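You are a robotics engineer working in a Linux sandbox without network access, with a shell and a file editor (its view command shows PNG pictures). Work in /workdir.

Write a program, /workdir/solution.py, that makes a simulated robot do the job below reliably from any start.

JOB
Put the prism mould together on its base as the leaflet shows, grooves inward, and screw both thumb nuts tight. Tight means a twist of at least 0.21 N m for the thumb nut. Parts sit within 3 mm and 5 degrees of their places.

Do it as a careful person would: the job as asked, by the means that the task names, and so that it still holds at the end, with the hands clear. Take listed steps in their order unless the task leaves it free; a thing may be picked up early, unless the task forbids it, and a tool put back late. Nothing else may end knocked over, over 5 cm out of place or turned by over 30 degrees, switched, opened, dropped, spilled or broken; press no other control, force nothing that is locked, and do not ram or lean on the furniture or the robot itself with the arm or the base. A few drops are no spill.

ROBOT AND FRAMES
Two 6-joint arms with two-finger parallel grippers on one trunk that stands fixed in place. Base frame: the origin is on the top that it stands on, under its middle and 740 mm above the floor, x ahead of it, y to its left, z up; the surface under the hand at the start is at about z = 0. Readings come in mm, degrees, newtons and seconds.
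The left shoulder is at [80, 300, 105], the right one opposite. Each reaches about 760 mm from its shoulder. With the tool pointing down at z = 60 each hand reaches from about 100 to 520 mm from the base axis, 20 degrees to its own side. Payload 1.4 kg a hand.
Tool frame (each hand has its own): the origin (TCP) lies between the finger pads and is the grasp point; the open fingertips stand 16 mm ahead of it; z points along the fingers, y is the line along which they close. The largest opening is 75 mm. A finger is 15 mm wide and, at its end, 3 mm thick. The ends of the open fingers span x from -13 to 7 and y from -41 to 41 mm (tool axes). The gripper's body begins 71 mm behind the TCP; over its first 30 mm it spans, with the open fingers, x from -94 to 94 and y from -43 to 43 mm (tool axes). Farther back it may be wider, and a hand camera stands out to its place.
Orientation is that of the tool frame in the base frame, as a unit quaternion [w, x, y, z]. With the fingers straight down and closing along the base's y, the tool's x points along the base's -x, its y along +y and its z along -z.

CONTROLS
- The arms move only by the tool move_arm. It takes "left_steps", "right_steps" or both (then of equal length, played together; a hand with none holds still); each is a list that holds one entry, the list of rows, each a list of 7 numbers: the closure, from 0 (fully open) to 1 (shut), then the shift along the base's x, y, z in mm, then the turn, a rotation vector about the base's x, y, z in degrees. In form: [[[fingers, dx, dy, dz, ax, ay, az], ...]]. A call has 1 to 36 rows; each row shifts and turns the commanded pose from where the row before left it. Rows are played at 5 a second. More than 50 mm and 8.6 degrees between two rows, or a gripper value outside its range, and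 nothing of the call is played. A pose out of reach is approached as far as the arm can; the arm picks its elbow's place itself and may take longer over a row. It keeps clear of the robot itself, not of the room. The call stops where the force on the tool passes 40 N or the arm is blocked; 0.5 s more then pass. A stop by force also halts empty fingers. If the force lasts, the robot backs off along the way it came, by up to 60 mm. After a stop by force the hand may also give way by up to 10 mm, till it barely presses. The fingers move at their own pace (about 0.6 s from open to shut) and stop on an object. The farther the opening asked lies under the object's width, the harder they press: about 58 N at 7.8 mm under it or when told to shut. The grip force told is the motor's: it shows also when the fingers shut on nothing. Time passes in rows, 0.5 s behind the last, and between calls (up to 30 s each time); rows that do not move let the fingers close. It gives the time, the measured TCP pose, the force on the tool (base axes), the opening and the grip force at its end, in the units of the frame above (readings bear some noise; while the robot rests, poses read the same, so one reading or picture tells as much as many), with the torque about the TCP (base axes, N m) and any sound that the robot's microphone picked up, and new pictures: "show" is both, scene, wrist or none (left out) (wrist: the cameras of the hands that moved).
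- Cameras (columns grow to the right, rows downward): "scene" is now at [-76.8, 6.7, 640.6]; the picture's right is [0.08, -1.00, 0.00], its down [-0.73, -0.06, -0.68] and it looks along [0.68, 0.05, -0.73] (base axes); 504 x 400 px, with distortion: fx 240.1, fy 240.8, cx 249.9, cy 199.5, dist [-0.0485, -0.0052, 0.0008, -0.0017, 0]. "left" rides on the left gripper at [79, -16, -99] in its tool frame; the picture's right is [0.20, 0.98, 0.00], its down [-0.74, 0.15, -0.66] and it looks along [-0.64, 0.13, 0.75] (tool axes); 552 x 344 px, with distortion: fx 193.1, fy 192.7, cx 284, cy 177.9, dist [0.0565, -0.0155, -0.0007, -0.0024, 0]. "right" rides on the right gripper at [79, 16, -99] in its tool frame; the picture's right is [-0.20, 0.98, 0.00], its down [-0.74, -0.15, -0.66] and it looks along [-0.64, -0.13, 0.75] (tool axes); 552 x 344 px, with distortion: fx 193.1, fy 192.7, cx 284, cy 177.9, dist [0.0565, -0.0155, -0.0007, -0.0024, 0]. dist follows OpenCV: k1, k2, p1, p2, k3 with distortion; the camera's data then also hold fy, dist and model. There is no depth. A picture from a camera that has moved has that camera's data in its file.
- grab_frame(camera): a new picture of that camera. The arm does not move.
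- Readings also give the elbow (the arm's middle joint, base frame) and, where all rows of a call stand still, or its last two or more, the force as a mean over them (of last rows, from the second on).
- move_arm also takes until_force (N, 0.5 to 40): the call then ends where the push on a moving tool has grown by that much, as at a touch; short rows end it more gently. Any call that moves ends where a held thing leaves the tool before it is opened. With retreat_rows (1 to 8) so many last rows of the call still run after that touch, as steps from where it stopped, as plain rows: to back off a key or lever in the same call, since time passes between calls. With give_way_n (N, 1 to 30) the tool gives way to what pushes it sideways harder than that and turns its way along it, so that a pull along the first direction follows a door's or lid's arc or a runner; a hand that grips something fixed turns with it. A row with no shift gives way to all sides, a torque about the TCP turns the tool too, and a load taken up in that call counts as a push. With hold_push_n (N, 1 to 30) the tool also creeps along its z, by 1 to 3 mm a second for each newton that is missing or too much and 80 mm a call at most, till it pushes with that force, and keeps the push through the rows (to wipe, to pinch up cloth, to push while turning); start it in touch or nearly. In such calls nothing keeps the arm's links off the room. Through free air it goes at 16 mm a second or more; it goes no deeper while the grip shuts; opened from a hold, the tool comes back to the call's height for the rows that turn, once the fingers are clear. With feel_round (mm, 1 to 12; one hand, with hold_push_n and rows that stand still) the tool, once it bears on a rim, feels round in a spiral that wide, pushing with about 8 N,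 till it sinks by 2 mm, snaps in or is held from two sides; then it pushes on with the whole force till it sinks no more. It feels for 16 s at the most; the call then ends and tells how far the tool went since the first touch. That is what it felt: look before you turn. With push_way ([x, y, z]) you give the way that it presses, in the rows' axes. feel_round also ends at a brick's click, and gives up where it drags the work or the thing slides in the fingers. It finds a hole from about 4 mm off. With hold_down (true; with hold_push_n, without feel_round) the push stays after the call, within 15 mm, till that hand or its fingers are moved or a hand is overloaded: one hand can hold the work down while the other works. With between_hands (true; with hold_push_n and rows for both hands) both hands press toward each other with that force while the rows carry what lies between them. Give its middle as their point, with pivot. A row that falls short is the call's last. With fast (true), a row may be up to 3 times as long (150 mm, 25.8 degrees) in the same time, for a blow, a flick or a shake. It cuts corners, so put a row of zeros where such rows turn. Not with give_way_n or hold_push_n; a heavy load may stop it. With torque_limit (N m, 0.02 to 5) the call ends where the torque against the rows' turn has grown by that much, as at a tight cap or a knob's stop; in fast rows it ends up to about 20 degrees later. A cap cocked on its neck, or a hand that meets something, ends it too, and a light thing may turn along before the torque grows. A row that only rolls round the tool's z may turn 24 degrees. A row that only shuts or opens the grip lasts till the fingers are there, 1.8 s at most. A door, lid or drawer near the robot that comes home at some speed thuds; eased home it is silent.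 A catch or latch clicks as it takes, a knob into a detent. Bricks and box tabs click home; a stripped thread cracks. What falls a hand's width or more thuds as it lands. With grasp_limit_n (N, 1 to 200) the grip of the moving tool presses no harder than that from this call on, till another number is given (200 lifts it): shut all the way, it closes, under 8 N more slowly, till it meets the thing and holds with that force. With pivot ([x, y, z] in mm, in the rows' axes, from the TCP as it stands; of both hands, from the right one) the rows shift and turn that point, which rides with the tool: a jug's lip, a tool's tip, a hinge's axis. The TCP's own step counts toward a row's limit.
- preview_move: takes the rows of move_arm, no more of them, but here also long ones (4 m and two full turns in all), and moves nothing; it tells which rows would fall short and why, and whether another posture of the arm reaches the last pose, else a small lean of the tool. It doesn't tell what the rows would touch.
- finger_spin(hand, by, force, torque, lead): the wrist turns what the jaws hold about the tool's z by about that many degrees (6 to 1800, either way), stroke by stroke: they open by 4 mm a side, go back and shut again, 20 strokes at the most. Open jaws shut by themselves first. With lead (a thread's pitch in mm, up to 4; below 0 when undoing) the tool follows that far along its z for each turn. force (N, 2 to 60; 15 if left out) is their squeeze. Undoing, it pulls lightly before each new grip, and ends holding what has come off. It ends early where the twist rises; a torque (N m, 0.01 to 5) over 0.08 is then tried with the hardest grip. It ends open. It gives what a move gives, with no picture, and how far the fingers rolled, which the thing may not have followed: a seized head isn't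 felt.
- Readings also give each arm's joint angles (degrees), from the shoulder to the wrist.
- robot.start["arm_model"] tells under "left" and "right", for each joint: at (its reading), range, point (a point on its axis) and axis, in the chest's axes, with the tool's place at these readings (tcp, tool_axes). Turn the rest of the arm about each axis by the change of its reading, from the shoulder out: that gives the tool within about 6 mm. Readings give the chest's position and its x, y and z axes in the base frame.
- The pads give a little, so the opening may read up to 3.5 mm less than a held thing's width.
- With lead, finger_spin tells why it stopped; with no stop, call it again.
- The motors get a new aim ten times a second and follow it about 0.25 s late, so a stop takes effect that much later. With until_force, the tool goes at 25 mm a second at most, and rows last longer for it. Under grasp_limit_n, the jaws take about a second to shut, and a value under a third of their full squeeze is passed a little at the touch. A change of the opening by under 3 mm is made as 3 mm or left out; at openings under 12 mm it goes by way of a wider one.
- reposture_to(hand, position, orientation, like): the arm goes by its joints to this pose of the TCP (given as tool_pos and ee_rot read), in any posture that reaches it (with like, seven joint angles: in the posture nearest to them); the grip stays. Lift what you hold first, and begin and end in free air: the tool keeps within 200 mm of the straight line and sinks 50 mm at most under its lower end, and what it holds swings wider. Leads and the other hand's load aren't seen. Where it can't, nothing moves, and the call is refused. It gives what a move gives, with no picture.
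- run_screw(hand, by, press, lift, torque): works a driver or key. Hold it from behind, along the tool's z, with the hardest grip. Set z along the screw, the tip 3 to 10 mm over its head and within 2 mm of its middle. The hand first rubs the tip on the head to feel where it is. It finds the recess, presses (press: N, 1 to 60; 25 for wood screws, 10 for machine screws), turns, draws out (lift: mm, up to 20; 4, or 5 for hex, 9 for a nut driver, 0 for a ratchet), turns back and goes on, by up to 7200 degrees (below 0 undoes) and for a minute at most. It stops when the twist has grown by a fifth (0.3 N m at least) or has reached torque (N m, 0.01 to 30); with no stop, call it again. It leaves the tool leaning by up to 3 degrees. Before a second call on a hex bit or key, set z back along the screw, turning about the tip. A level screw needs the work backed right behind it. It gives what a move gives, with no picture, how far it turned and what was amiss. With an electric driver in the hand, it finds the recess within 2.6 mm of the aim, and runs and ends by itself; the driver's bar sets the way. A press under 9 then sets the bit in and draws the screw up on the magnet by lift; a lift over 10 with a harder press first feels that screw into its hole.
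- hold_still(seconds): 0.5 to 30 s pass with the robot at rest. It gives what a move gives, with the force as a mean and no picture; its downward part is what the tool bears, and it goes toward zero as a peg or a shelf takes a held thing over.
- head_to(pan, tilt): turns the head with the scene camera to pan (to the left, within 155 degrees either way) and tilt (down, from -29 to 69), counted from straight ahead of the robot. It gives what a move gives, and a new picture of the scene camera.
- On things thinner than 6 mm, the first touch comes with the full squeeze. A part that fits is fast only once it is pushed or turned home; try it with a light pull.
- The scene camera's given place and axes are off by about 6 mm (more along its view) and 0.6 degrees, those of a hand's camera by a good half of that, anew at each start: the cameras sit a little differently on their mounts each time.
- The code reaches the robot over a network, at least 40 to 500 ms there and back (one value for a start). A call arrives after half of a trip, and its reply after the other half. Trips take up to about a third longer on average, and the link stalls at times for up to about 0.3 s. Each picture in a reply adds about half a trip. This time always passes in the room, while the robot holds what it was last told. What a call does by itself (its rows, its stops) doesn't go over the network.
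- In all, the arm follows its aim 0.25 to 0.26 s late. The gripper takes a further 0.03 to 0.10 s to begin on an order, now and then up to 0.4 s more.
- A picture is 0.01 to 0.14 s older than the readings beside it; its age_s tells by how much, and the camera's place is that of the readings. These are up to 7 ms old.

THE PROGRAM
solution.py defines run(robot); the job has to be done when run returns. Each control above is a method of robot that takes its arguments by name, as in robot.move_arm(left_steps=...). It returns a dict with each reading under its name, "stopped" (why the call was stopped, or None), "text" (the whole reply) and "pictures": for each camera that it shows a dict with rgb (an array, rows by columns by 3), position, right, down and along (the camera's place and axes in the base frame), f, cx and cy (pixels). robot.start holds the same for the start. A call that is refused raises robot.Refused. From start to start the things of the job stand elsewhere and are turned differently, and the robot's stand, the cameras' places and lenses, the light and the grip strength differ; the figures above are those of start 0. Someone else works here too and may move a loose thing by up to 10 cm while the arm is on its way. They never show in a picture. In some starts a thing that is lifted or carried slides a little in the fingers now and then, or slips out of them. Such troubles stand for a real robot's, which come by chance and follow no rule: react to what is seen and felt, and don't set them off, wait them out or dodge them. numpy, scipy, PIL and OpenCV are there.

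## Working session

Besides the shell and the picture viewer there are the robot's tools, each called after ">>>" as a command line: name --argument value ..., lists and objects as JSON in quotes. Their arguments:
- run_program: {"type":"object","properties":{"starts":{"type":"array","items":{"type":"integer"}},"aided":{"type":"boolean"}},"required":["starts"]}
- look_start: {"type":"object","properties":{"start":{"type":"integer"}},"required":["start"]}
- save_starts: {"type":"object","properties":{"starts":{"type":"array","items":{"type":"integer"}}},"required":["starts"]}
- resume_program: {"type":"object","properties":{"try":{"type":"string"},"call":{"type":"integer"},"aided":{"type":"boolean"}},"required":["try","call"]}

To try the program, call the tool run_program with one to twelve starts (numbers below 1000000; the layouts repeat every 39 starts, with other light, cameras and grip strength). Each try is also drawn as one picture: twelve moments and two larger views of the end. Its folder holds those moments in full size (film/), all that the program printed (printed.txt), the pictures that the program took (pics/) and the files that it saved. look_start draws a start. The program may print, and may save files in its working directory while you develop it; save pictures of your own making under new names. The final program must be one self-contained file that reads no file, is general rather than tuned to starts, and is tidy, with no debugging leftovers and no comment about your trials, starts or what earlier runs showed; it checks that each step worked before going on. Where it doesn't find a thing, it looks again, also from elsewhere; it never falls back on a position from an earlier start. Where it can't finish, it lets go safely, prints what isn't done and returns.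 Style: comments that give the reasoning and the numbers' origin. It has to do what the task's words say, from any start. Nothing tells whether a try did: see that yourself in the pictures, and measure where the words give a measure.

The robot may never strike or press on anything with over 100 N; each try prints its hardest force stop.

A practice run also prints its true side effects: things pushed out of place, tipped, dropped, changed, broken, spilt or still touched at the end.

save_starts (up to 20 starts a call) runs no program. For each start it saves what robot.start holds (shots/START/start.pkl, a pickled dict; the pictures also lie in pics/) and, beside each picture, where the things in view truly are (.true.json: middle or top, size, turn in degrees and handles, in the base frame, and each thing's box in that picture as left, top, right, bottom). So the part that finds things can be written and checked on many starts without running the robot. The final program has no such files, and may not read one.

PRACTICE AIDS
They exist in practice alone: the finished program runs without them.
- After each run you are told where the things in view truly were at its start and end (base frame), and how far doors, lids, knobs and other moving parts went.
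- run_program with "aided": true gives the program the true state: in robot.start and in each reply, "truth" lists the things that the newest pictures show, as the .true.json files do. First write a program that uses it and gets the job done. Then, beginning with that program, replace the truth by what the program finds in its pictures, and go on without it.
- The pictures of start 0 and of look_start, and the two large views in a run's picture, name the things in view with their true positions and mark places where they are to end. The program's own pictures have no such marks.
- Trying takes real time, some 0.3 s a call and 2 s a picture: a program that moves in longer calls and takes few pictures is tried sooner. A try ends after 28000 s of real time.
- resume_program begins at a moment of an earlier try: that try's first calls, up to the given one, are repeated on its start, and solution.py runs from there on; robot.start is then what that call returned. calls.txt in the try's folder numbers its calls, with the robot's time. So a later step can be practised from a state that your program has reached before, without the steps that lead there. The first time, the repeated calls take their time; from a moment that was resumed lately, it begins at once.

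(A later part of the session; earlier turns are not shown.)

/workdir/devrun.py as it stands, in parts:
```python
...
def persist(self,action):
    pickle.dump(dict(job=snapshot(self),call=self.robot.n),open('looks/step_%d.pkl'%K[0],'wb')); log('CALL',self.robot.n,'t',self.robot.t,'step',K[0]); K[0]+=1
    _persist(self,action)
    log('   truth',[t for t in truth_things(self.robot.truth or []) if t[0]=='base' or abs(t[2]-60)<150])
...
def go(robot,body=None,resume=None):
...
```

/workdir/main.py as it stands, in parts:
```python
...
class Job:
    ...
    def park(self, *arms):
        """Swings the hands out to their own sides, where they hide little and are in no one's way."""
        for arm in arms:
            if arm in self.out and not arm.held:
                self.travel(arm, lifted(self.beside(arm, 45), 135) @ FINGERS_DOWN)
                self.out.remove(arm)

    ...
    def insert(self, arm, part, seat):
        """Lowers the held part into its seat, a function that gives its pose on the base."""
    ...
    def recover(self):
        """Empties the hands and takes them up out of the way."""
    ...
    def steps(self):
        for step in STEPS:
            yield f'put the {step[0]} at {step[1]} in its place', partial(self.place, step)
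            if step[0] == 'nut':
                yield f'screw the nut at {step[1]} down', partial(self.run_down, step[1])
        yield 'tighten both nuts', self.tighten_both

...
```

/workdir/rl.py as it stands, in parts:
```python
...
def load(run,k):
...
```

View /workdir/runs/034_start89/film.png

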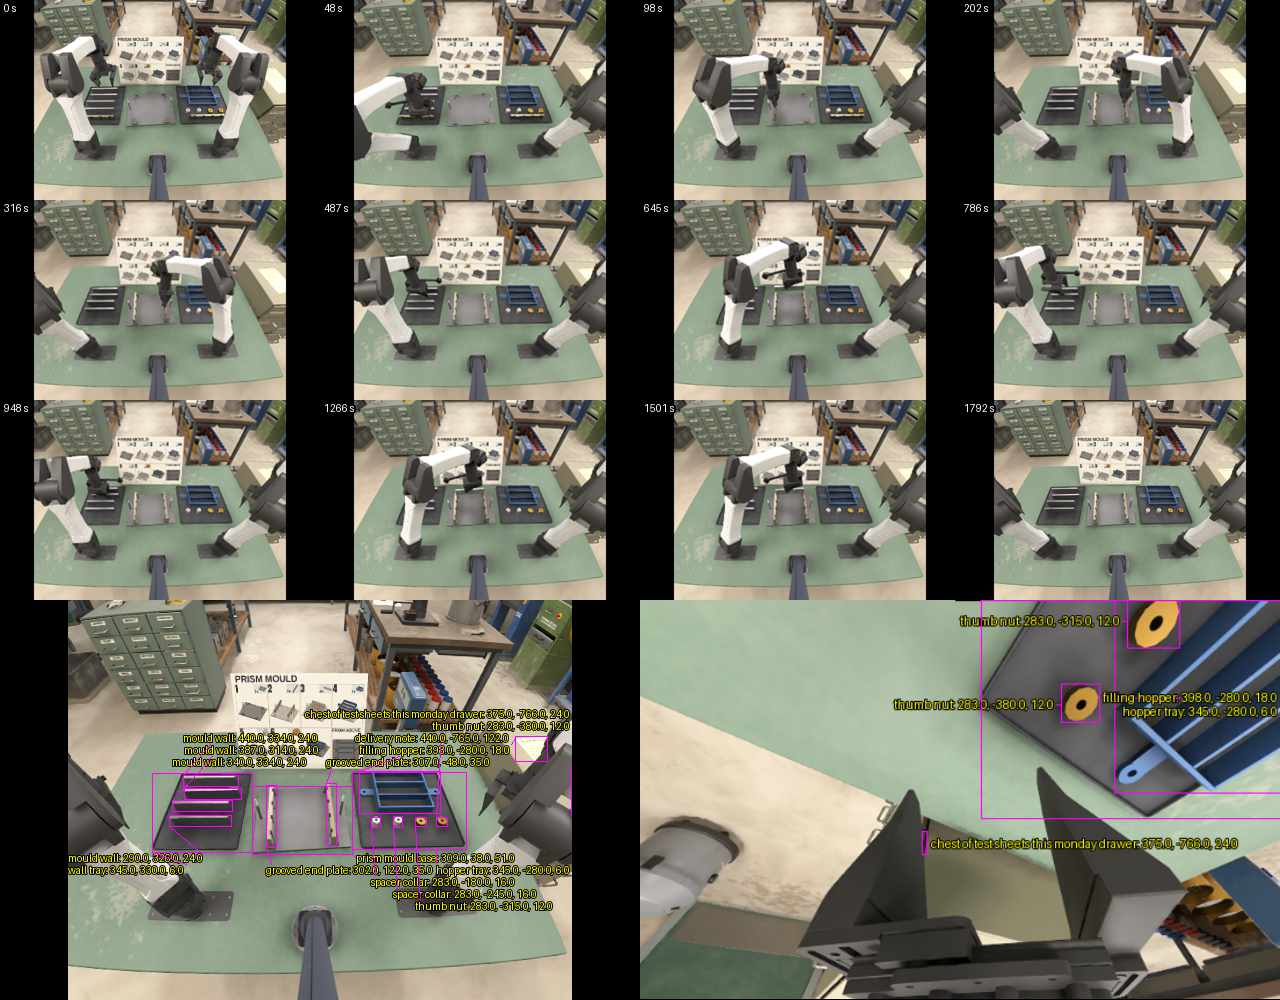

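```bash
cd /workdir && ls runs/034_start89 && ls runs/034_start89/pics | wc -l && head -c 5000 runs/034_start89/calls.txt; cat devrun.py; cat rl.py
```

```text
calls.txt
film
film.png
pics
printed.txt
solution.py
422
1 1.8 s move_arm
2 3.0 s move_arm
3 6.3 s move_arm
4 9.5 s move_arm
5 9.6 s grab_frame
6 16.4 s move_arm
7 17.3 s move_arm
8 23.2 s move_arm
9 28.5 s move_arm
10 29.3 s move_arm
11 35.8 s move_arm
12 42.3 s move_arm
13 43.1 s move_arm
14 45.0 s move_arm
15 47.0 s move_arm
16 47.8 s move_arm
17 50.2 s move_arm
18 51.1 s move_arm
19 53.1 s move_arm
20 54.9 s move_arm
21 55.7 s move_arm
22 63.2 s move_arm
23 64.1 s move_arm
24 66.9 s move_arm
25 67.7 s move_arm
26 70.3 s move_arm
27 72.2 s move_arm
28 74.0 s move_arm
29 75.9 s move_arm
30 77.7 s move_arm
31 79.6 s move_arm
32 81.4 s move_arm
33 83.2 s move_arm
34 85.1 s move_arm
35 86.9 s move_arm
36 88.6 s move_arm
37 90.2 s move_arm
38 91.7 s move_arm
39 92.5 s move_arm
40 95.2 s move_arm
41 96.0 s move_arm
42 98.3 s move_arm
43 99.2 s move_arm
44 100.0 s move_arm
45 102.8 s move_arm
46 104.6 s move_arm
47 106.1 s move_arm
48 107.9 s move_arm
49 109.8 s move_arm
50 111.6 s move_arm
51 113.4 s move_arm
52 115.3 s move_arm
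53 116.1 s move_arm
54 118.5 s move_arm
55 119.9 s move_arm
56 121.8 s move_arm
57 123.6 s move_arm
58 125.5 s move_arm
59 127.3 s move_arm
60 129.1 s move_arm
61 131.0 s move_arm
62 132.6 s move_arm
63 134.1 s move_arm
64 134.9 s move_arm
65 137.5 s move_arm
66 138.3 s move_arm
67 140.3 s move_arm
68 141.6 s move_arm
69 142.4 s move_arm
70 144.1 s move_arm
71 146.2 s move_arm
72 147.0 s move_arm
73 153.0 s move_arm
74 159.3 s move_arm
75 160.1 s move_arm
76 162.3 s move_arm
77 164.1 s move_arm
78 164.9 s move_arm
79 167.3 s move_arm
80 168.2 s move_arm
81 170.1 s move_arm
82 171.9 s move_arm
83 172.7 s move_arm
84 180.1 s move_arm
85 181.0 s move_arm
86 184.3 s move_arm
87 185.1 s move_arm
88 188.1 s move_arm
89 189.9 s move_arm
90 191.8 s move_arm
91 193.6 s move_arm
92 195.4 s move_arm
93 196.9 s move_arm
94 198.7 s move_arm
95 200.6 s move_arm
96 202.4 s move_arm
97 203.8 s move_arm
98 204.7 s move_arm
99 207.4 s move_arm
100 208.8 s move_arm
101 210.7 s move_arm
102 212.5 s move_arm
103 213.9 s move_arm
104 215.8 s move_arm
105 217.2 s move_arm
106 218.9 s move_arm
107 220.5 s move_arm
108 222.2 s move_arm
109 223.6 s move_arm
110 224.4 s move_arm
111 227.1 s move_arm
112 228.0 s move_arm
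113 230.2 s move_arm
114 231.1 s move_arm
115 231.9 s move_arm
116 234.4 s move_arm
117 236.3 s move_arm
118 238.1 s move_arm
119 240.0 s move_arm
120 241.8 s move_arm
121 242.7 s move_arm
122 245.5 s move_arm
123 247.3 s move_arm
124 249.2 s move_arm
125 250.8 s move_arm
126 252.4 s move_arm
127 253.9 s move_arm
128 254.7 s move_arm
129 257.2 s move_arm
130 258.0 s move_arm
131 260.4 s move_arm
132 261.3 s move_arm
133 262.1 s move_arm
134 264.9 s move_arm
135 266.8 s move_arm
136 268.6 s move_arm
137 270.0 s move_arm
138 271.9 s move_arm
139 273.7 s move_arm
140 275.6 s move_arm
141 277.4 s move_arm
142 278.2 s move_arm
143 281.0 s move_arm
144 282.8 s move_arm
145 284.7 s move_arm
146 286.5 s move_arm
147 288.4 s move_arm
148 290.2 s move_arm
149 292.1 s move_arm
150 293.9 s move_arm
151 295.8 s move_arm
152 296.6 s move_arm
153 299.4 s move_arm
154 301.2 s move_arm
155 303.1 s move_arm
156 304.5 s move_arm
157 306.1 s move_arm
158 307.6 s move_arm
159 308.4 s move_arm
160 310.9 s move_arm
161 311.8 s move_arm
162 313.8 s move_arm
163 315.0 s move_arm
164 315.9 s move_arm
165 317.3 s move_arm
166 319.3 s move_arm
167 320.2 s move_arm
168 326.8 s move_arm
169 331.0 s move_arm
170 331.9 s move_arm
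171 334.7 s move_arm
172 335.6 s move_arm
173 338.1 s move_arm
174 339.0 s move_arm
175 341.1 s move_arm
176 342.6 s move_arm
177 344.4 s move_arm
178 345.9 s move_arm
179 347.1 s move_arm
180 348.9 s move_arm
181 349.8 s move_arm
182 357.9 s move_arm
183 358.8 s move_arm
184 362.1 s move_arm
185 363.0 s move_arm
186 365.9 s move_arm
187 367.8 s move_arm
188 369.6 s move_arm
189 371.5 s move_arm
190 372.9 s move_arm
191 374.7 s move_arm
192 376.6 s move_arm
193 378.2 s move_arm
194 379.9 s move_arm
195 381.5 s move_arm
196 383.1 s move_arm
197 384.0 s move_arm
198 387.1 s move_arm
199 387.9 s move_arm
200 391.2 s move_arm
201 392.7 s move_arm
202 393.5 s move_arm
203 397.3 s move_arm
204 398.9 s move_arm
205 399.8 s move_arm
206 403.5 s move_arm
207 405.1 s move_arm
208 406.1 s move_arm
209 409.5 s move_arm
210 411.2 s move_arm
211 412.1 s move_arm
212 420.8 s move_arm
213 421.6 s move_arm
214 424.1 s move_arm
215 425.4 s move_arm
216 426.2 s move_arm
217 427.9 s move_arm
218 429.9 s move_arm
219 432.2 s move_arm
220 435.9 s move_arm
221 436.0 s grab_frame
222 442.5 s move_arm
223 443.4 s move_arm
224 449.4 s move_arm
225 454.7 s move_arm
226 455.5 s move_arm
227 462.2 s move_arm
228 465.5 s move_arm
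229 466.3 s move_arm
230 467.9 s move_arm
231 476.9 s move_arm
232 477.8 s move_arm
233 480.6 s move_arm
234 481.4 s move_arm
235 484.0 s move_arm
236 484.8 s move_arm
237 486.7 s move_arm
238 488.5 s move_arm
239 489.4 s move_arm
240 497.6 s move_arm
241 498.4 s move_arm
242 501.5 s move_arm
243 502.3 s move_arm
244 505.4 s move_arm
245 507.2 s move_arm
246 509"""dev wrapper: logging, truth"""
import main, pickle, time, traceback, re, os, copy, sys, io, builtins
from main import *
from dv import *
LOG=[None]; OUT=[]
def log(*a):
    s=' '.join(map(str,a)); LOG[0].write(s+'\n'); LOG[0].flush()
    if re.match('Trouble|Not done|Traceback',s): builtins.print('c%d'%JOB[0].robot.n,s[:150] if s[:5]!='Trace' else s[-500:])
main.print=log
class Rec:
    def __init__(s,r): s._r=r; s.start=r.start; s.Refused=r.Refused; s.n=0; s.truth=r.start.get('truth'); s.t=0; s.log=[]
    def __getattr__(s,k):
        f=getattr(s._r,k)
        def g(**kw):
            job=JOB[0]
            if k=='move_arm' and DROP[0] is not None:
                name=[a for a in kw if a.endswith('_steps')][0]; rows=kw[name][0]; arm=getattr(job,name[:-6])
                if arm.held and len(rows)>2:
                    if DROP[0]>=len(rows): DROP[0]-=len(rows)
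                    else:
                        n=DROP[0]; DROP[0]=None; c=1-(arm.opening+9)/75
                        rows=(rows[:n]+[[c,*r[1:]] for r in rows[n:n+3]])[:35]+[[c,0,0,0,0,0,0]]
                        f(**{name:[rows]}); s.n+=1; r=f(**{name:[[[1,0,0,0,0,0,0]]*3]}); s.n+=1
                        log('FORCED DROP',arm.held.kind,n)
                        return dict(r,stopped='the held thing left the tool (forced)')
            r=f(**kw); s.n+=1; s.t=r.get('t',s.t)
            if r.get('truth'): s.truth=r['truth']
            s.log.append((k,kw,{a:b for a,b in r.items() if a!='pictures'}))
            t=[l for l in r['text'].split('\n') if not re.match(r'(t:|left_|right_|chest|head|left joints|right joints|picture|truth|stops so far)',l)]
            if t and k!='grab_frame': log('   TEXT',s.n,k,str(t)[:400])
            return r
        return g
N=[0]; JOB=[None]; DROP=[None]
class P(pickle.Pickler):
    def persistent_id(s,o):
        if isinstance(o,Rec): return 'robot'
        if isinstance(o,Shape):
            for k,v in SHAPES.items():
                if v is o: return k
        if isinstance(o,dict) and 'rgb' in o and 'along' in o: return 'none'
class U(pickle.Unpickler):
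    robot=None
    def persistent_load(s,k): return s.robot if k=='robot' else SHAPES.get(k)
def snapshot(job):
    f=io.BytesIO(); P(f).dump(job); return f.getvalue()
def restore(b,robot=None):
    u=U(io.BytesIO(b)); u.robot=robot; return u.load()
_correct=View.correct
def correct(self,groups,*a,**k):
    job=JOB[0]; wanted=[t for g in groups for t in g]
    if job is None: return _correct(self,groups,*a,**k)
    n=N[0]; N[0]+=1; arm=self.camera.parent; ix=lambda t: job.parts.index(t) if t in job.parts else -1
    pickle.dump(dict(job=snapshot(job),arm=arm and arm.name,ids=[[ix(t) for t in g] for g in groups],jolts={ix(t):j for t,j in dict((a and a[0]) or {}).items()},rgb=cv2.imencode('.png',self.rgb)[1],focal=self.focal,centre=self.centre,dist=self.dist,call=job.robot.n,truth=job.robot.truth),open('looks/%03d.pkl'%n,'wb'))
    pre=self.camera.pose; f=_correct(self,groups,*a,**k); d=step_between(pre,self.camera.pose)
    if wanted:
        self.last=lastfit(self,wanted); cv2.imwrite('looks/%03d.jpg'%n,draw(self,2)[...,::-1],[1,90])
    log('    [%d c%d t%.0f %s] %s | %s'%(n,job.robot.n,job.robot.t,arm.name[0] if arm else 's',d.round(1),' '.join('%s%d:%.2f'%(t.kind[0].upper() if t.parent is arm else t.kind[0],t.marks,t.match) for t in wanted if t.marks>9)))
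    return f
View.correct=correct
_persist=Job.persist; K=[0]
def persist(self,action):
    pickle.dump(dict(job=snapshot(self),call=self.robot.n),open('looks/step_%d.pkl'%K[0],'wb')); log('CALL',self.robot.n,'t',self.robot.t,'step',K[0]); K[0]+=1
    _persist(self,action)
    log('   truth',[t for t in truth_things(self.robot.truth or []) if t[0]=='base' or abs(t[2]-60)<150])
Job.persist=persist
def go(robot,body=None,resume=None):
    os.makedirs('looks',exist_ok=True); r=Rec(robot); t0=time.time(); LOG[0]=open('dev.txt','w')
    try:
        if resume:
            d=pickle.load(open(resume,'rb')); job=restore(d['job'],r); r.n=d['call']
        else: job=Job(r)
        JOB[0]=job; (body or Job.assemble)(job)
    except Exception: log(traceback.format_exc())
    pickle.dump(r.log,open('log.pkl','wb'))
    log('real s',time.time()-t0,'cpu',time.process_time())

def seed(job):
    p=job.robot.start['left_tool_pos']+job.robot.start['right_tool_pos']; return int(sum(abs(a)*10*(i+1) for i,a in enumerate(p)))
"""reload a look"""
import sys,pickle,glob,numpy as np
sys.path.insert(0,'/workdir')
import devrun, main; from main import *; from dv import *; from builtins import print
main.print=lambda *a:None
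def load(run,k):
    d=pickle.load(open(f'runs/{run}/looks/%03d.pkl'%k,'rb')); job=devrun.restore(d['job'])
    arm=getattr(job,d['arm'])
    pic=dict(f=d['focal'][0],fy=d['focal'][1],cx=d['centre'][0]+.5,cy=d['centre'][1]+.5,dist=d['dist'],rgb=cv2.imdecode(d['rgb'],1))
    view=View(pic,arm.camera,job.things)
    for piece in gripper_pieces(arm.opening): view.block(carry(inv(arm.camera.local),piece),3)
    groups=[[job.parts[i] if i>=0 else arm.fingers for i in g] for g in d['ids']]
    jolts={job.parts[i]:j for i,j in d['jolts'].items()}
    return d,job,arm,view,groups,jolts
def crop(view,wanted,box,k=5):
    view.last=lastfit(view,wanted); im=draw(view,k); x0,y0,x1,y1=box
    return im[y0*k:y1*k,x0*k:x1*k]
```

```bash
cd /workdir && cat dev_stub.py && cat > solution.py <<'E'
import sys; sys.path.insert(0,'/workdir')
import devrun
def body(job):
    for name, action in list(job.steps())[:2]:
        job.persist(action)
    job.recover(); job.park(*job.arms)
def run(robot): devrun.go(robot, body)
E
ls runs/034_start89/pics | head -40; cat dv.py | head -60
```

```text
import sys; sys.path.insert(0,'/workdir')
import devrun
def run(robot): devrun.go(robot)
000_left.json
000_left.png
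000_right.json
000_right.png
000_scene.json
000_scene.png
006_scene.json
006_scene.png
009_left.json
009_left.png
014_right.json
014_right.png
019_left.json
019_left.png
020_left.json
020_left.png
022_left.json
022_left.png
025_left.json
025_left.png
029_left.json
029_left.png
032_left.json
032_left.png
034_left.json
034_left.png
052_left.json
052_left.png
055_left.json
055_left.png
059_left.json
059_left.png
070_left.json
070_left.png
084_left.json
084_left.png
086_left.json
086_left.png
093_left.json
093_left.png
import numpy as np, cv2, pickle, json
np.set_printoptions(precision=2,suppress=True,linewidth=220)
def draw(view,k=2,last=None):
    wanted,m,trust=last or view.last
    im=view.rgb.copy(); 
    im=cv2.resize(im,None,fx=k,fy=k,interpolation=cv2.INTER_CUBIC)
    cs,_=cv2.findContours(cv2.resize(view.blocked,None,fx=k,fy=k,interpolation=cv2.INTER_NEAREST),cv2.RETR_LIST,1); cv2.drawContours(im,cs,-1,(255,0,255),1)
    for p,w in zip(m.pixel,trust): cv2.circle(im,tuple(int(a) for a in ((p+.5)*k-.5)*16),16 if k<5 else 24,(0,255,0) if w>.5 else (255,0,0),-1,cv2.LINE_AA,4)
    return im
def sheet(name,ims,cols=2):
    ims=list(ims)
    while len(ims)%cols: ims.append(np.zeros_like(ims[0]))
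    cv2.imwrite(name,np.vstack([np.hstack(ims[i:i+cols]) for i in range(0,len(ims),cols)])[...,::-1])
def truth_things(tr):
    """kind, x, y, z (underside), yaw in my frames"""
    out=[]
    for t in tr:
        n=t['name']; x,y,z=t['centre']; a=t.get('yaw',0); z=t.get('foot_top_z',[0])[0]
        k={'prism mould base':'base','mould wall':'wall','grooved end plate':'plate','filling hopper':'hopper','spacer collar':'collar','thumb nut':'nut'}.get(n)
        if not k: continue
        if k in('base','hopper'): a=(a+180)%180-90
        if k=='plate': a=(a+90)%180-90-90
        out.append((k,x,y,z,a))
    return out
def lastfit(view,wanted):
    m=view.marks(wanted,view.belief.x)
    if not len(m): return wanted,m,np.zeros(0)
    o,s=view.edges(m,2); merit=s**2/(s**2+25)*(s/(s.max(1,keepdims=True)+1e-6))**.7
    sc=(merit*np.exp(-.5*(o/.6)**2)).max(1)
    return wanted,m,sc/(sc+.1)
```

>>> run_program --starts '[89]' --aided true

```text
start 89: the program ran to its end; ended at 182 s after 79 calls; force stops 0; side effects: none; picture: runs/035_start89/film.png
truly, at the start (base frame, mm): prism mould base middle [309.0, 38.0, 51.0], turned -87.0 degrees; mould wall middle [290.0, 326.0, 24.0], turned -90.0 degrees; mould wall middle [340.0, 334.0, 24.0], turned -90.0 degrees; mould wall middle [390.0, 326.0, 24.0], turned -90.0 degrees; mould wall middle [440.0, 334.0, 24.0], turned -90.0 degrees; grooved end plate middle [240.0, 330.0, 24.0], turned 0.0 degrees; grooved end plate middle [238.0, -280.0, 24.0], turned 0.0 degrees; filling hopper middle [398.0, -280.0, 18.0], turned -90.0 degrees; spacer collar middle [283.0, -180.0, 16.0], turned -90.0 degrees; spacer collar middle [283.0, -245.0, 16.0], turned -90.0 degrees; thumb nut middle [283.0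, -315.0, 12.0], turned -90.0 degrees; thumb nut middle [283.0, -380.0, 12.0], turned -90.0 degrees; wall tray middle [345.0, 330.0, 6.0], turned -90.0 degrees; hopper tray middle [345.0, -280.0, 6.0], turned -90.0 degrees; prism mould leaflet middle [605.0, 40.0, 133.0], turned -90.0 degrees
truly, at the end (base frame, mm): prism mould base middle [309.0, 38.0, 51.0], turned -87.0 degrees; mould wall middle [290.0, 326.0, 24.0], turned -90.0 degrees; mould wall middle [340.0, 334.0, 24.0], turned -90.0 degrees; mould wall middle [390.0, 326.0, 24.0], turned -90.0 degrees; mould wall middle [440.0, 334.0, 24.0], turned -90.0 degrees; grooved end plate middle [304.0, 123.0, 30.0], turned 93.0 degrees; grooved end plate middle [314.0, -48.0, 30.0], turned -87.0 degrees; filling hopper middle [398.0, -280.0, 18.0], turned -90.0 degrees; spacer collar middle [283.0, -180.0, 16.0], turned -90.0 degrees; spacer collar middle [283.0, -245.0, 16.0], turned -90.0 degrees; thumb nut middle [283.0, -315.0, 12.0], turned -90.0 degrees; thumb nut middle [283.0, -380.0, 12.0], turned -90.0 degrees; wall tray middle [345.0, 330.0, 6.0], turned -90.0 degrees; hopper tray middle [345.0, -280.0, 6.0], turned -90.0 degrees; chest of test sheets this monday drawer middle [375.0, -766.0, 24.0], slid to 0.0 (shut 0.0, open 260.0); delivery note middle [440.0, -765.0, 122.0], its own corners [[327.0, -704.0, 122.0], [345.0, -851.0, 122.0], [553.0, -826.0, 122.0], [535.0, -679.0, 122.0]], 100% lying open
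truly, parts that move: chest of test sheets this monday drawer slides from 0 (shut) to 260 (open) mm: 0 at the start, 0 to 0 on the way, 0 at the end
```

```bash
cd /workdir && cat runs/034_start89/pics/009_left.json; echo; ls runs/034_start89/pics/*.png | head -45 | xargs -n1 basename | tr '\n' ' '; echo; cat runs/035_start89/dev.txt | cut -c1-200 | head -70
python - <<'E'
import cv2,glob,numpy as np
fs=sorted(glob.glob('runs/034_start89/pics/*.png'))
fs=[f for f in fs if 'scene' not in f][2:]
ims=[]
for f in fs[:2]+fs[7:17]:
    im=cv2.imread(f); cv2.putText(im,f.split('/')[-1],(5,20),0,0.6,(0,0,255),2); ims.append(im)
cv2.imwrite('/tmp/a.png',np.vstack([np.hstack(ims[i:i+3]) for i in range(0,12,3)]))
E
```

```text
{"position": [186.1, 71.9, 236.2], "right": [-0.2531, 0.9675, -0.0037], "down": [0.7391, 0.1958, 0.6446], "along": [0.6243, 0.1604, -0.7645], "f": 193.1, "cx": 284.0, "cy": 177.9, "fy": 192.7, "dist": [0.0565, -0.0155, -0.0007, -0.0024, 0], "model": "radial", "age_s": 0.098}
000_left.png 000_right.png 000_scene.png 006_scene.png 009_left.png 014_right.png 019_left.png 020_left.png 022_left.png 025_left.png 029_left.png 032_left.png 034_left.png 052_left.png 055_left.png 059_left.png 070_left.png 084_left.png 086_left.png 093_left.png 097_right.png 098_right.png 101_right.png 103_right.png 107_right.png 109_right.png 112_right.png 125_right.png 138_right.png 141_right.png 144_right.png 151_right.png 159_right.png 161_right.png 164_right.png 174_right.png 185_right.png 193_right.png 195_right.png 202_right.png 205_left.png 208_left.png 210_left.png 217_left.png 220_left.png 
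CALL 0 t 0 step 0
found base [316.24  37.29   0.  ] 3.3 tilt [0. 0.]
found hopper [ 407.87 -282.53    3.98] 0.4 tilt [ 0. -0.]
      face 39.4 46.3
found plate [ 246.36 -283.61    4.01] -90.0 tilt [-0. -0.]
      face 39.2 41.5
found plate [244.73 327.72   4.02] -89.4 tilt [-0. -0.]
found wall [396.02 325.4    4.  ] 90.5 tilt [ 0. -0.]
found wall [445.68 333.06   4.  ] 90.8 tilt [ 0. -0.]
found wall [295.42 324.15   4.01] 90.7 tilt [ 0. -0.]
found wall [345.44 332.74   4.  ] 90.0 tilt [ 0. -0.]
found nut [ 292.37 -319.17    3.99] -0.0 tilt [-0.  0.]
found nut [ 292.75 -385.2     3.98] 0.2 tilt [-0.  0.]
found collar [ 291.92 -248.2     4.  ] 0.1 tilt [-0. -0.]
found collar [ 291.64 -182.75    4.  ] 0.1 tilt [-0. -0.]
    [0 c7 t18 l] [ 4.9 -6.3 -3.6  1.8 -1.4  1.6] | b416:0.85 F103:0.86
    [1 c10 t31 r] [ 5.   2.1 -4.1 -1.8 -1.2 -0.7] | b427:0.85 F104:0.85
STEP ('plate', 1)
choose left plate 0 0.8230488035088284 0.30359861024202833
choose right plate 11 1094.6516153927057 1.8255507316501156
    [2 c13 t45 l] [ 0.7 -1.4 -0.5 -0.1 -0.2  0.3] | p137:0.89 w212:0.78 w173:0.76 w191:0.74 F103:0.88
      face 80.8 51.5
    [3 c16 t50 l] [-0.2  1.2 -0.7 -0.3  0.1  0.2] | p166:0.82 w188:0.83 w162:0.75 w212:0.71
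    [4 c18 t54 l] [ 0.   0.1 -0.1 -0.2 -0.  -0. ] | p211:0.79 w105:0.86 w159:0.72 w203:0.74
  grasp miss [-0.4  -0.08 -0.47  0.29  0.07 -0.16]
  closed 11.7 51.1
    [5 c21 t59 l] [ 0.5 -0.3 -0.3 -0.2 -0.  -0.2] | P110:0.80 w120:0.83 w178:0.74 w213:0.71
  held [-0.07 -0.01  0.39  0.23  0.2   0.1 ] [-0.7, -1.5, -7.2]
    [6 c23 t68 l] [ 0.6  0.3 -0.3  0.1 -0.2  0. ] | b248:0.86 P110:0.85
    [7 c25 t72 l] [-0.2  0.3  0.4  0.1 -0.1  0.1] | b236:0.85 P110:0.86
  align [0.56 0.34 3.99 0.4  0.39 0.02] short [-0.07 -0.92  0.36  0.   -0.15 -0.02]
     inch [0.92 0.13 4.04 0.31 0.3  0.05] step [ 0.    0.    0.   -0.19 -0.16  0.  ] short [ 0.02  0.06 -0.03 -0.08 -0.14 -0.01]
     inch [1.81 0.3  3.77 0.28 0.19 0.16] step [ 0.    0.    0.   -0.11 -0.16  0.  ] short [ 0.1  -0.03  0.01  0.03 -0.19 -0.02]
     inch [ 0.66 -0.58  4.23 -0.01  0.38 -0.38] step [ 0.    0.    0.    0.   -0.37 -0.19] short [-0.1   0.05 -0.01 -0.06 -0.03  0.25]
     inch [ 1.04 -0.63  4.32 -0.1   0.4   0.06] step [0.   0.   0.   0.   0.16 0.4 ] short [ 0.15 -0.    0.01  0.01  0.24  0.1 ]
     inch [ 0.9  -0.83  4.4  -0.08  0.39  0.01] step [ 0.    0.    0.    0.    0.   -0.05] short [-0.07  0.01  0.01 -0.01 -0.02 -0.06]
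  touch [ 0.09 -0.48  0.25  0.29  1.07  0.01]
  touch [-1.7   0.44 -5.33  0.87  2.12 -0.  ]
    [8 c34 t88 l] [ 0.1  0.3 -0.1  0.1  0.   0. ] | b234:0.85 P110:0.86
  entered [-9.8  -9.79] [ 0.06 -0.35  0.2  -0.35 -0.02  0.08] [3.1, -0.9, -3.5]
  down [ 0.25 -0.13] [ 0.22 -0.23  0.06 -0.27 -0.13  0.11] [0.3, -0.6, -1.3]
    [9 c39 t95 l] [-0.2 -0.1  0.2  0.   0.   0. ] | b245:0.85 p179:0.84
  placed [ 0.76 -0.27 -0.    0.03  0.02  0.01] 0.8357606728813849
   truth [('base', 309.0, 38.0, 0.0, 3.0), ('plate', 304.0, 123.0, 10.0, -177.0)]
CALL 39 t 95.3 step 1
STEP ('plate', -1)
choose left plate 12 1094.5856027180496 1.4383340872219348
choose right plate 12 0.6820877721491234 0.3454126505805351
    [10 c42 t109 r] [ 2.8 -0.1 -0.8  0.1  0.1 -0.2] | p131:0.89 n68:0.75 c48:0.89 c39:0.85 F104:0.87
      face 77.2 54.7
    [11 c45 t114 r] [-0.3 -0.7 -0.   0.1  0.2 -0.1] | p144:0.87 n74:0.80 c44:0.89
    [12 c47 t117 r] [-0.1 -0.4 -0.1  0.1 -0.1 -0.1] | p199:0.79 n77:0.86 c35:0.90
  grasp miss [ 0.4  -0.61  0.39 -0.26  0.03  0.27]
  closed 11.7 51.0
    [13 c51 t124 r] [ 0.1  0.1 -0.2  0.   0.   0. ] | P116:0.84 n77:0.80 c54:0.88
  held [ 0.75  0.03 -0.47 -0.03  0.27 -0.11] [-0.6, 0.2, -6.8]
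    [14 c53 t132 r] [ 1.7 -0.8 -0.7  0.  -0.3 -0.1] | b172:0.85 p190:0.82 P116:0.87
    [15 c55 t137 r] [-0.1 -1.3  0.2  0.1 -0.1 -0.1] | b183:0.86 p103:0.77 P116:0.86 c73:0.90
  align [ 0.07 -0.69 -0.63 -0.32  0.87 -0.01] short [ 0.   -1.2  -0.21  0.49  0.12 -0.01]
     inch [ 0.47 -1.11 -0.5  -0.36  0.88 -0.11] step [ 0.   -0.94  0.    0.   -0.16  0.  ] short [ 0.08 -0.97  0.07 -0.07 -0.19 -0.03]
     inch [ 0.65 -0.13  2.28  0.06  0.63 -0.1 ] step [ 0.   -0.9   0.    0.   -0.32  0.  ] short [-0.   -0.46  0.03 -0.01 -0.14  0.  ]
     inch [ 0.97 -0.42  2.45  0.09  0.62 -0.22] step [ 0.   -0.44  0.    0.   -0.13  0.  ] short [ 0.08 -0.4  -0.02  0.01 -0.12 -0.04]
     inch [0.6  0.06 2.95 0.37 0.75 0.07] step [ 0.   -0.39  0.    0.   -0.3  -0.16] short [ 0.02 -0.35  0.02  0.01  0.    0.16]
     inch [ 0.73 -0.01  3.06  0.39  0.73  0.13] step [0.   0.   0.   0.   0.   0.15] short [0.02 0.02 0.   0.01 0.01 0.22]
     inch [0.79 0.27 3.14 0.41 0.71 0.02] step [0.   0.   0.   0.   0.   0.22] short [-0.01 -0.    0.03  0.    0.    0.1 ]
    [16 c62 t150 r] [-0.4 -0.1 -0.1  0.1  0.1  0.2] | b175:0.86 p133:0.78 P116:0.86 c73:0.90
  align [0.43 0.69 2.97 0.52 0.77 0.25] short [-0.01 -0.    0.03  0.    0.    0.1 ]
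     inch [-0.14  2.17  4.82  0.93  0.74  0.31] step [ 0.   -0.35  0.    0.    0.14  0.21] short [-0.07 -0.1   0.05 -0.02  0.44  0.2 ]
     inch [0.38 1.73 4.83 0.81 0.62 0.17] step [0.   0.   0.   0.   0.58 0.24] short [ 0.03  0.02 -0.    0.    0.41  0.13]
     inch [0.83 1.41 4.6  0.74 0.52 0.22] step [0.   0.   0.   0.   0.33 0.  ] short [ 0.01 -0.01 -0.01  0.05  0.21  0.07]
```

View /tmp/a.png

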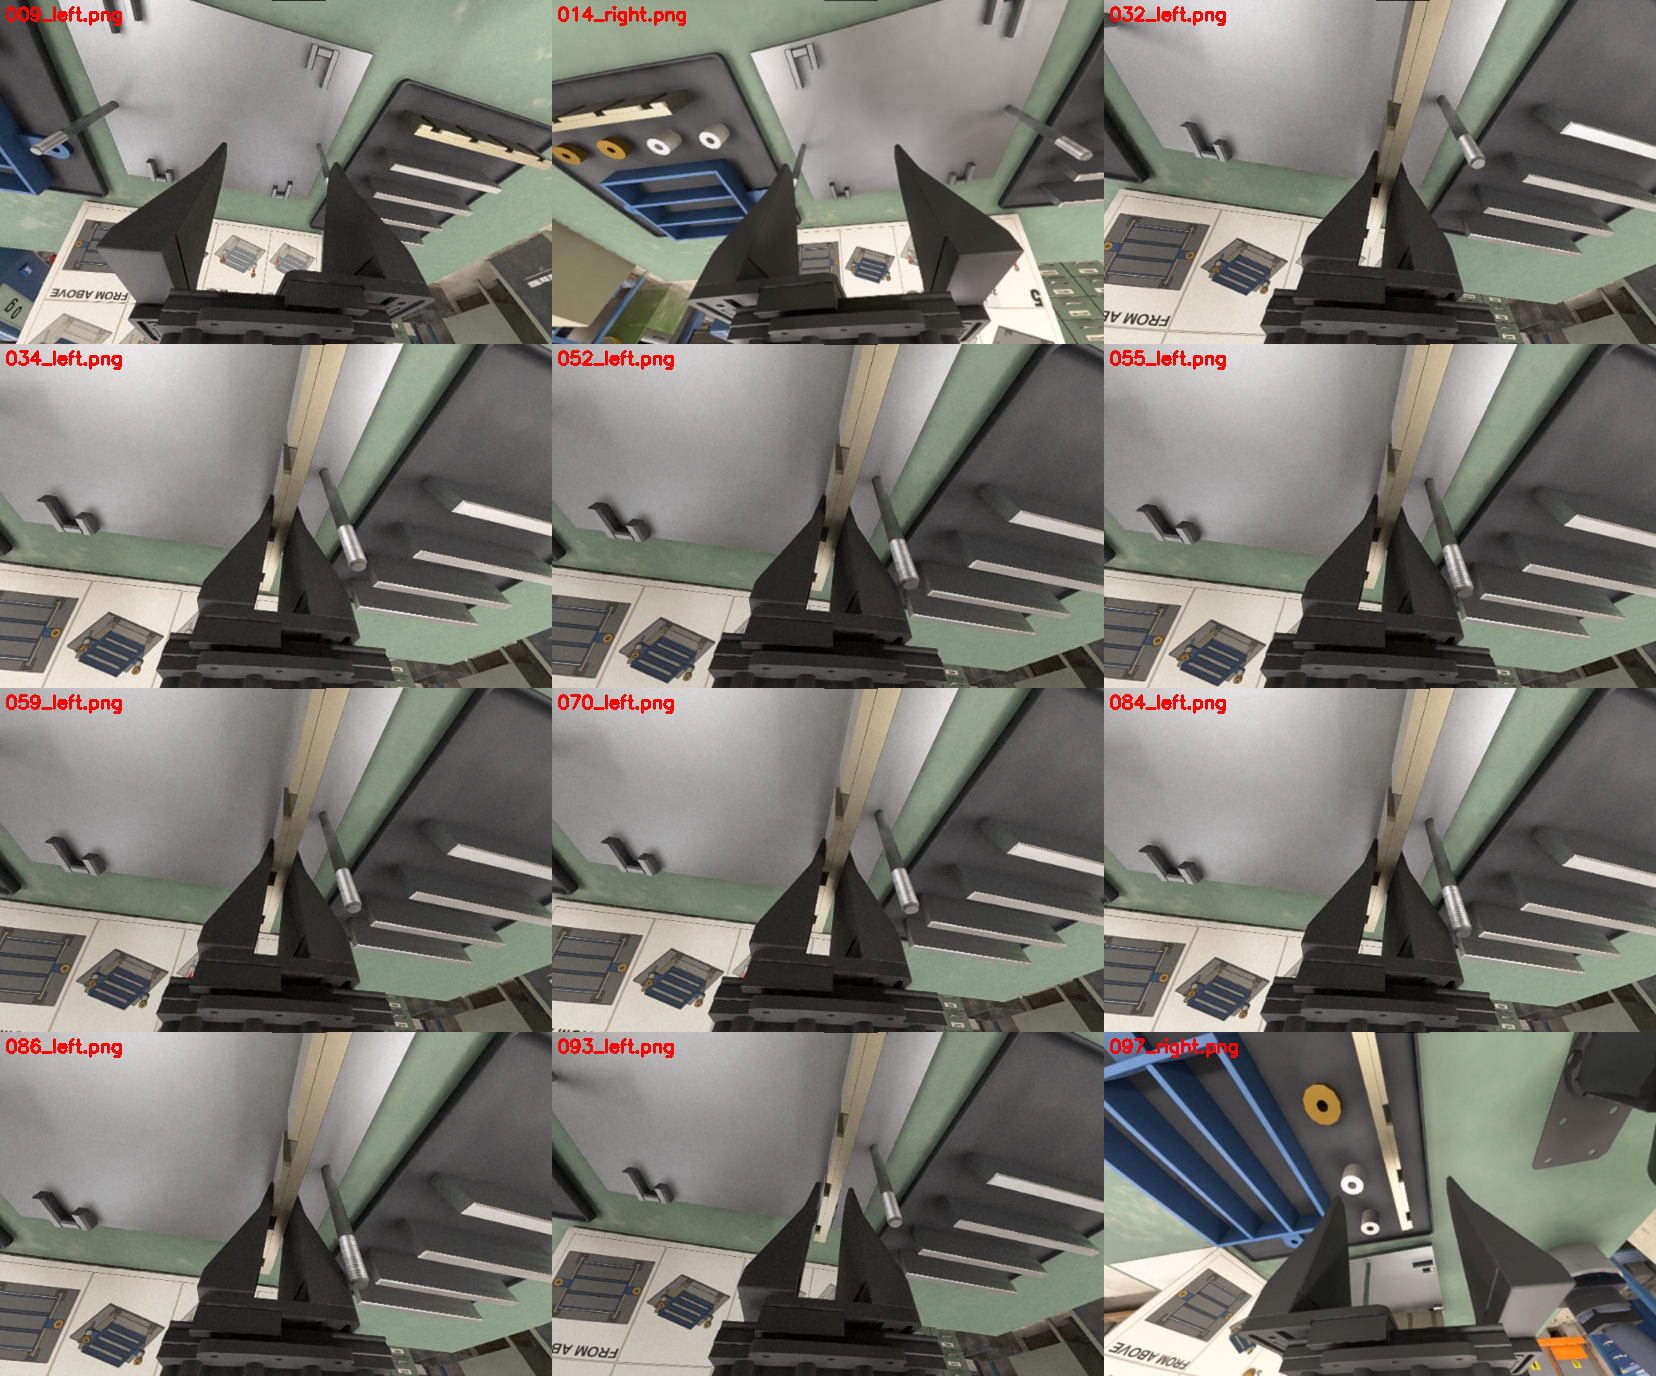

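```bash
cd /workdir && python - <<'E'
import json,glob
for r in ('034_start89','035_start89'):
    print(r)
    for f in sorted(glob.glob(f'runs/{r}/pics/*.json'))[:40 if r[2]=='4' else 30]:
        if 'scene' in f: continue
        d=json.load(open(f)); print('  ',f.split('/')[-1],d['position'],d['along'],d.get('age_s'))
E
sed -n 70,100p runs/035_start89/dev.txt | cut -c1-200
```

```text
034_start89
   000_left.json [321.0, 278.3, 212.8] [0.6382, 0.1285, -0.759] 0.095
   000_right.json [321.6, -278.1, 222.4] [0.6312, -0.1316, -0.7643] 0.084
   009_left.json [186.1, 71.9, 236.2] [0.6243, 0.1604, -0.7645] 0.098
   014_right.json [188.8, -13.2, 235.3] [0.6418, -0.0869, -0.7619] 0.086
   019_left.json [229.3, 391.4, 187.2] [0.1012, -0.6802, -0.726] 0.073
   020_left.json [229.3, 391.4, 187.2] [0.1015, -0.6802, -0.726] 0.09
   022_left.json [227.9, 393.5, 160.7] [0.1084, -0.6763, -0.7287] 0.088
   025_left.json [226.8, 394.1, 131.1] [0.1147, -0.6682, -0.7352] 0.073
   029_left.json [225.1, 394.9, 155.2] [0.118, -0.6656, -0.737] 0.071
   032_left.json [258.7, 99.5, 186.7] [0.6233, 0.1327, -0.7707] 0.087
   034_left.json [244.6, 107.7, 160.0] [0.6107, 0.1352, -0.7803] 0.077
   052_left.json [241.3, 108.4, 152.6] [0.6182, 0.1207, -0.7767] 0.067
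   055_left.json [240.8, 108.2, 148.2] [0.6196, 0.1219, -0.7754] 0.078
   059_left.json [239.5, 106.7, 161.9] [0.6324, 0.1373, -0.7624] 0.088
   070_left.json [241.0, 107.1, 159.8] [0.6385, 0.1248, -0.7594] 0.09
   084_left.json [238.7, 107.7, 148.6] [0.6427, 0.1268, -0.7556] 0.09
   086_left.json [237.9, 107.7, 145.0] [0.6423, 0.127, -0.7559] 0.088
   093_left.json [239.3, 108.5, 178.6] [0.6501, 0.1262, -0.7493] 0.072
   097_right.json [226.7, -346.0, 189.3] [0.1119, 0.677, -0.7274] 0.082
   098_right.json [226.8, -346.0, 189.4] [0.112, 0.677, -0.7273] 0.088
   101_right.json [222.8, -346.5, 161.3] [0.1164, 0.6728, -0.7305] 0.07
   103_right.json [223.6, -344.1, 131.8] [0.1093, 0.6685, -0.7357] 0.091
   107_right.json [223.0, -345.0, 156.3] [0.1079, 0.6647, -0.7393] 0.08
   109_right.json [257.3, -25.8, 189.9] [0.6409, -0.0529, -0.7658] 0.082
   112_right.json [252.0, -38.4, 160.4] [0.6174, -0.0676, -0.7837] 0.092
   125_right.json [249.7, -38.3, 163.1] [0.6193, -0.0576, -0.783] 0.088
   138_right.json [243.7, -37.7, 154.3] [0.6281, -0.0562, -0.7761] 0.08
   141_right.json [246.5, -40.2, 152.9] [0.6235, -0.0571, -0.7798] 0.067
   144_right.json [245.7, -37.1, 168.6] [0.6299, -0.0616, -0.7743] 0.08
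   151_right.json [246.2, -36.5, 163.8] [0.6414, -0.0628, -0.7646] 0.088
   159_right.json [245.0, -39.3, 153.9] [0.6275, -0.0561, -0.7765] 0.074
   161_right.json [243.4, -37.8, 152.6] [0.627, -0.0566, -0.7769] 0.075
   164_right.json [244.3, -36.4, 167.7] [0.6339, -0.0617, -0.7709] 0.071
   174_right.json [245.9, -35.4, 164.2] [0.6435, -0.0659, -0.7626] 0.083
   185_right.json [244.8, -35.4, 161.8] [0.6433, -0.0695, -0.7624] 0.084
   193_right.json [244.2, -38.8, 153.2] [0.6246, -0.0594, -0.7787] 0.067
   195_right.json [242.4, -37.7, 149.4] [0.6263, -0.0573, -0.7775] 0.092
   202_right.json [242.7, -35.7, 181.7] [0.6412, -0.0536, -0.7655] 0.084
035_start89
   000_left.json [321.0, 278.3, 212.8] [0.6382, 0.1285, -0.759] 0.095
   000_right.json [321.6, -278.1, 222.4] [0.6312, -0.1316, -0.7643] 0.084
   009_left.json [186.2, 71.1, 235.8] [0.6248, 0.1655, -0.7631] 0.086
   014_right.json [188.0, -14.1, 235.8] [0.6426, -0.0853, -0.7615] 0.073
   019_left.json [227.4, 390.1, 187.3] [0.1081, -0.6792, -0.7259] 0.097
   020_left.json [227.4, 390.2, 187.4] [0.1083, -0.6792, -0.7259] 0.066
   023_left.json [227.5, 393.3, 161.0] [0.1104, -0.676, -0.7285] 0.091
   025_left.json [227.6, 393.3, 131.2] [0.1144, -0.672, -0.7318] 0.081
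   029_left.json [225.2, 395.4, 155.0] [0.1211, -0.6689, -0.7333] 0.096
   032_left.json [259.0, 100.0, 186.2] [0.6275, 0.1364, -0.7667] 0.084
   034_left.json [245.1, 108.0, 159.7] [0.6187, 0.1367, -0.7737] 0.077
   046_left.json [243.2, 107.5, 145.2] [0.6288, 0.1256, -0.7674] 0.069
   052_left.json [244.7, 107.4, 176.7] [0.6353, 0.1281, -0.7616] 0.072
   058_right.json [226.6, -345.0, 189.2] [0.1063, 0.6764, -0.7288] 0.094
   059_right.json [226.6, -345.0, 189.2] [0.1066, 0.6765, -0.7287] 0.073
   061_right.json [223.3, -344.6, 162.0] [0.116, 0.6725, -0.731] 0.092
   064_right.json [223.0, -344.3, 130.5] [0.1131, 0.6682, -0.7354] 0.07
   069_right.json [220.8, -343.9, 156.9] [0.123, 0.67, -0.7321] 0.089
   072_right.json [262.9, -26.8, 189.4] [0.647, -0.0581, -0.7603] 0.08
   074_right.json [251.3, -38.0, 157.0] [0.6287, -0.0715, -0.7744] 0.099
   083_right.json [251.9, -39.1, 160.7] [0.6309, -0.0606, -0.7736] 0.097
   095_right.json [248.6, -37.1, 145.9] [0.6464, -0.0657, -0.7601] 0.067
   100_right.json [251.1, -38.2, 181.1] [0.6606, -0.0632, -0.748] 0.081
     inch [0.83 1.41 4.6  0.74 0.52 0.22] step [0.   0.   0.   0.   0.33 0.  ] short [ 0.01 -0.01 -0.01  0.05  0.21  0.07]
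     inch [-0.37  0.17  3.55  0.34  0.71 -0.18] step [0.   0.   0.13 0.   0.23 0.23] short [-0.02 -0.02 -0.13 -0.11  0.03 -0.18]
     inch [ 0.2  -0.04  3.76  0.41  0.61 -0.1 ] step [ 0.    0.    0.   -0.24  0.   -0.23] short [ 0.06  0.06 -0.01 -0.17 -0.   -0.1 ]
     inch [ 0.57  0.74  3.49  0.51  0.46 -0.04] step [ 0.    0.    0.   -0.16  0.    0.  ] short [-0.07  0.01 -0.04  0.06 -0.02 -0.01]
  touch [0.44 1.03 3.82 0.53 0.44 0.04]
  touch [-0.6   0.08 -1.19 -0.03  1.1   0.03]
    [17 c72 t166 r] [ 0.5 -0.7 -0.  -0.1  0.  -0.1] | b187:0.87 p84:0.75 P94:0.85 c77:0.90
  entered [-10.88 -10.06] [ 0.72 -0.38 -0.47  0.2  -0.23 -0.05] [3.1, 2.5, -5.0]
  down [-1.3  -0.15] [ 0.93 -0.15 -0.73  0.23 -0.33 -0.06] [4.9, 1.8, -1.3]
    [18 c77 t174 r] [-0.5  0.3  0.2  0.1  0.2 -0. ] | b172:0.84 p173:0.84 p125:0.87 c68:0.90
  placed [ 0.02 -0.26 -0.   -0.    0.02 -0.04] 0.8741467732005477
   truth [('base', 309.0, 38.0, 0.0, 3.0), ('plate', 304.0, 123.0, 10.0, -177.0), ('plate', 314.0, -48.0, 10.0, -177.0)]
real s 239.00925087928772 cpu 27.782583794
```

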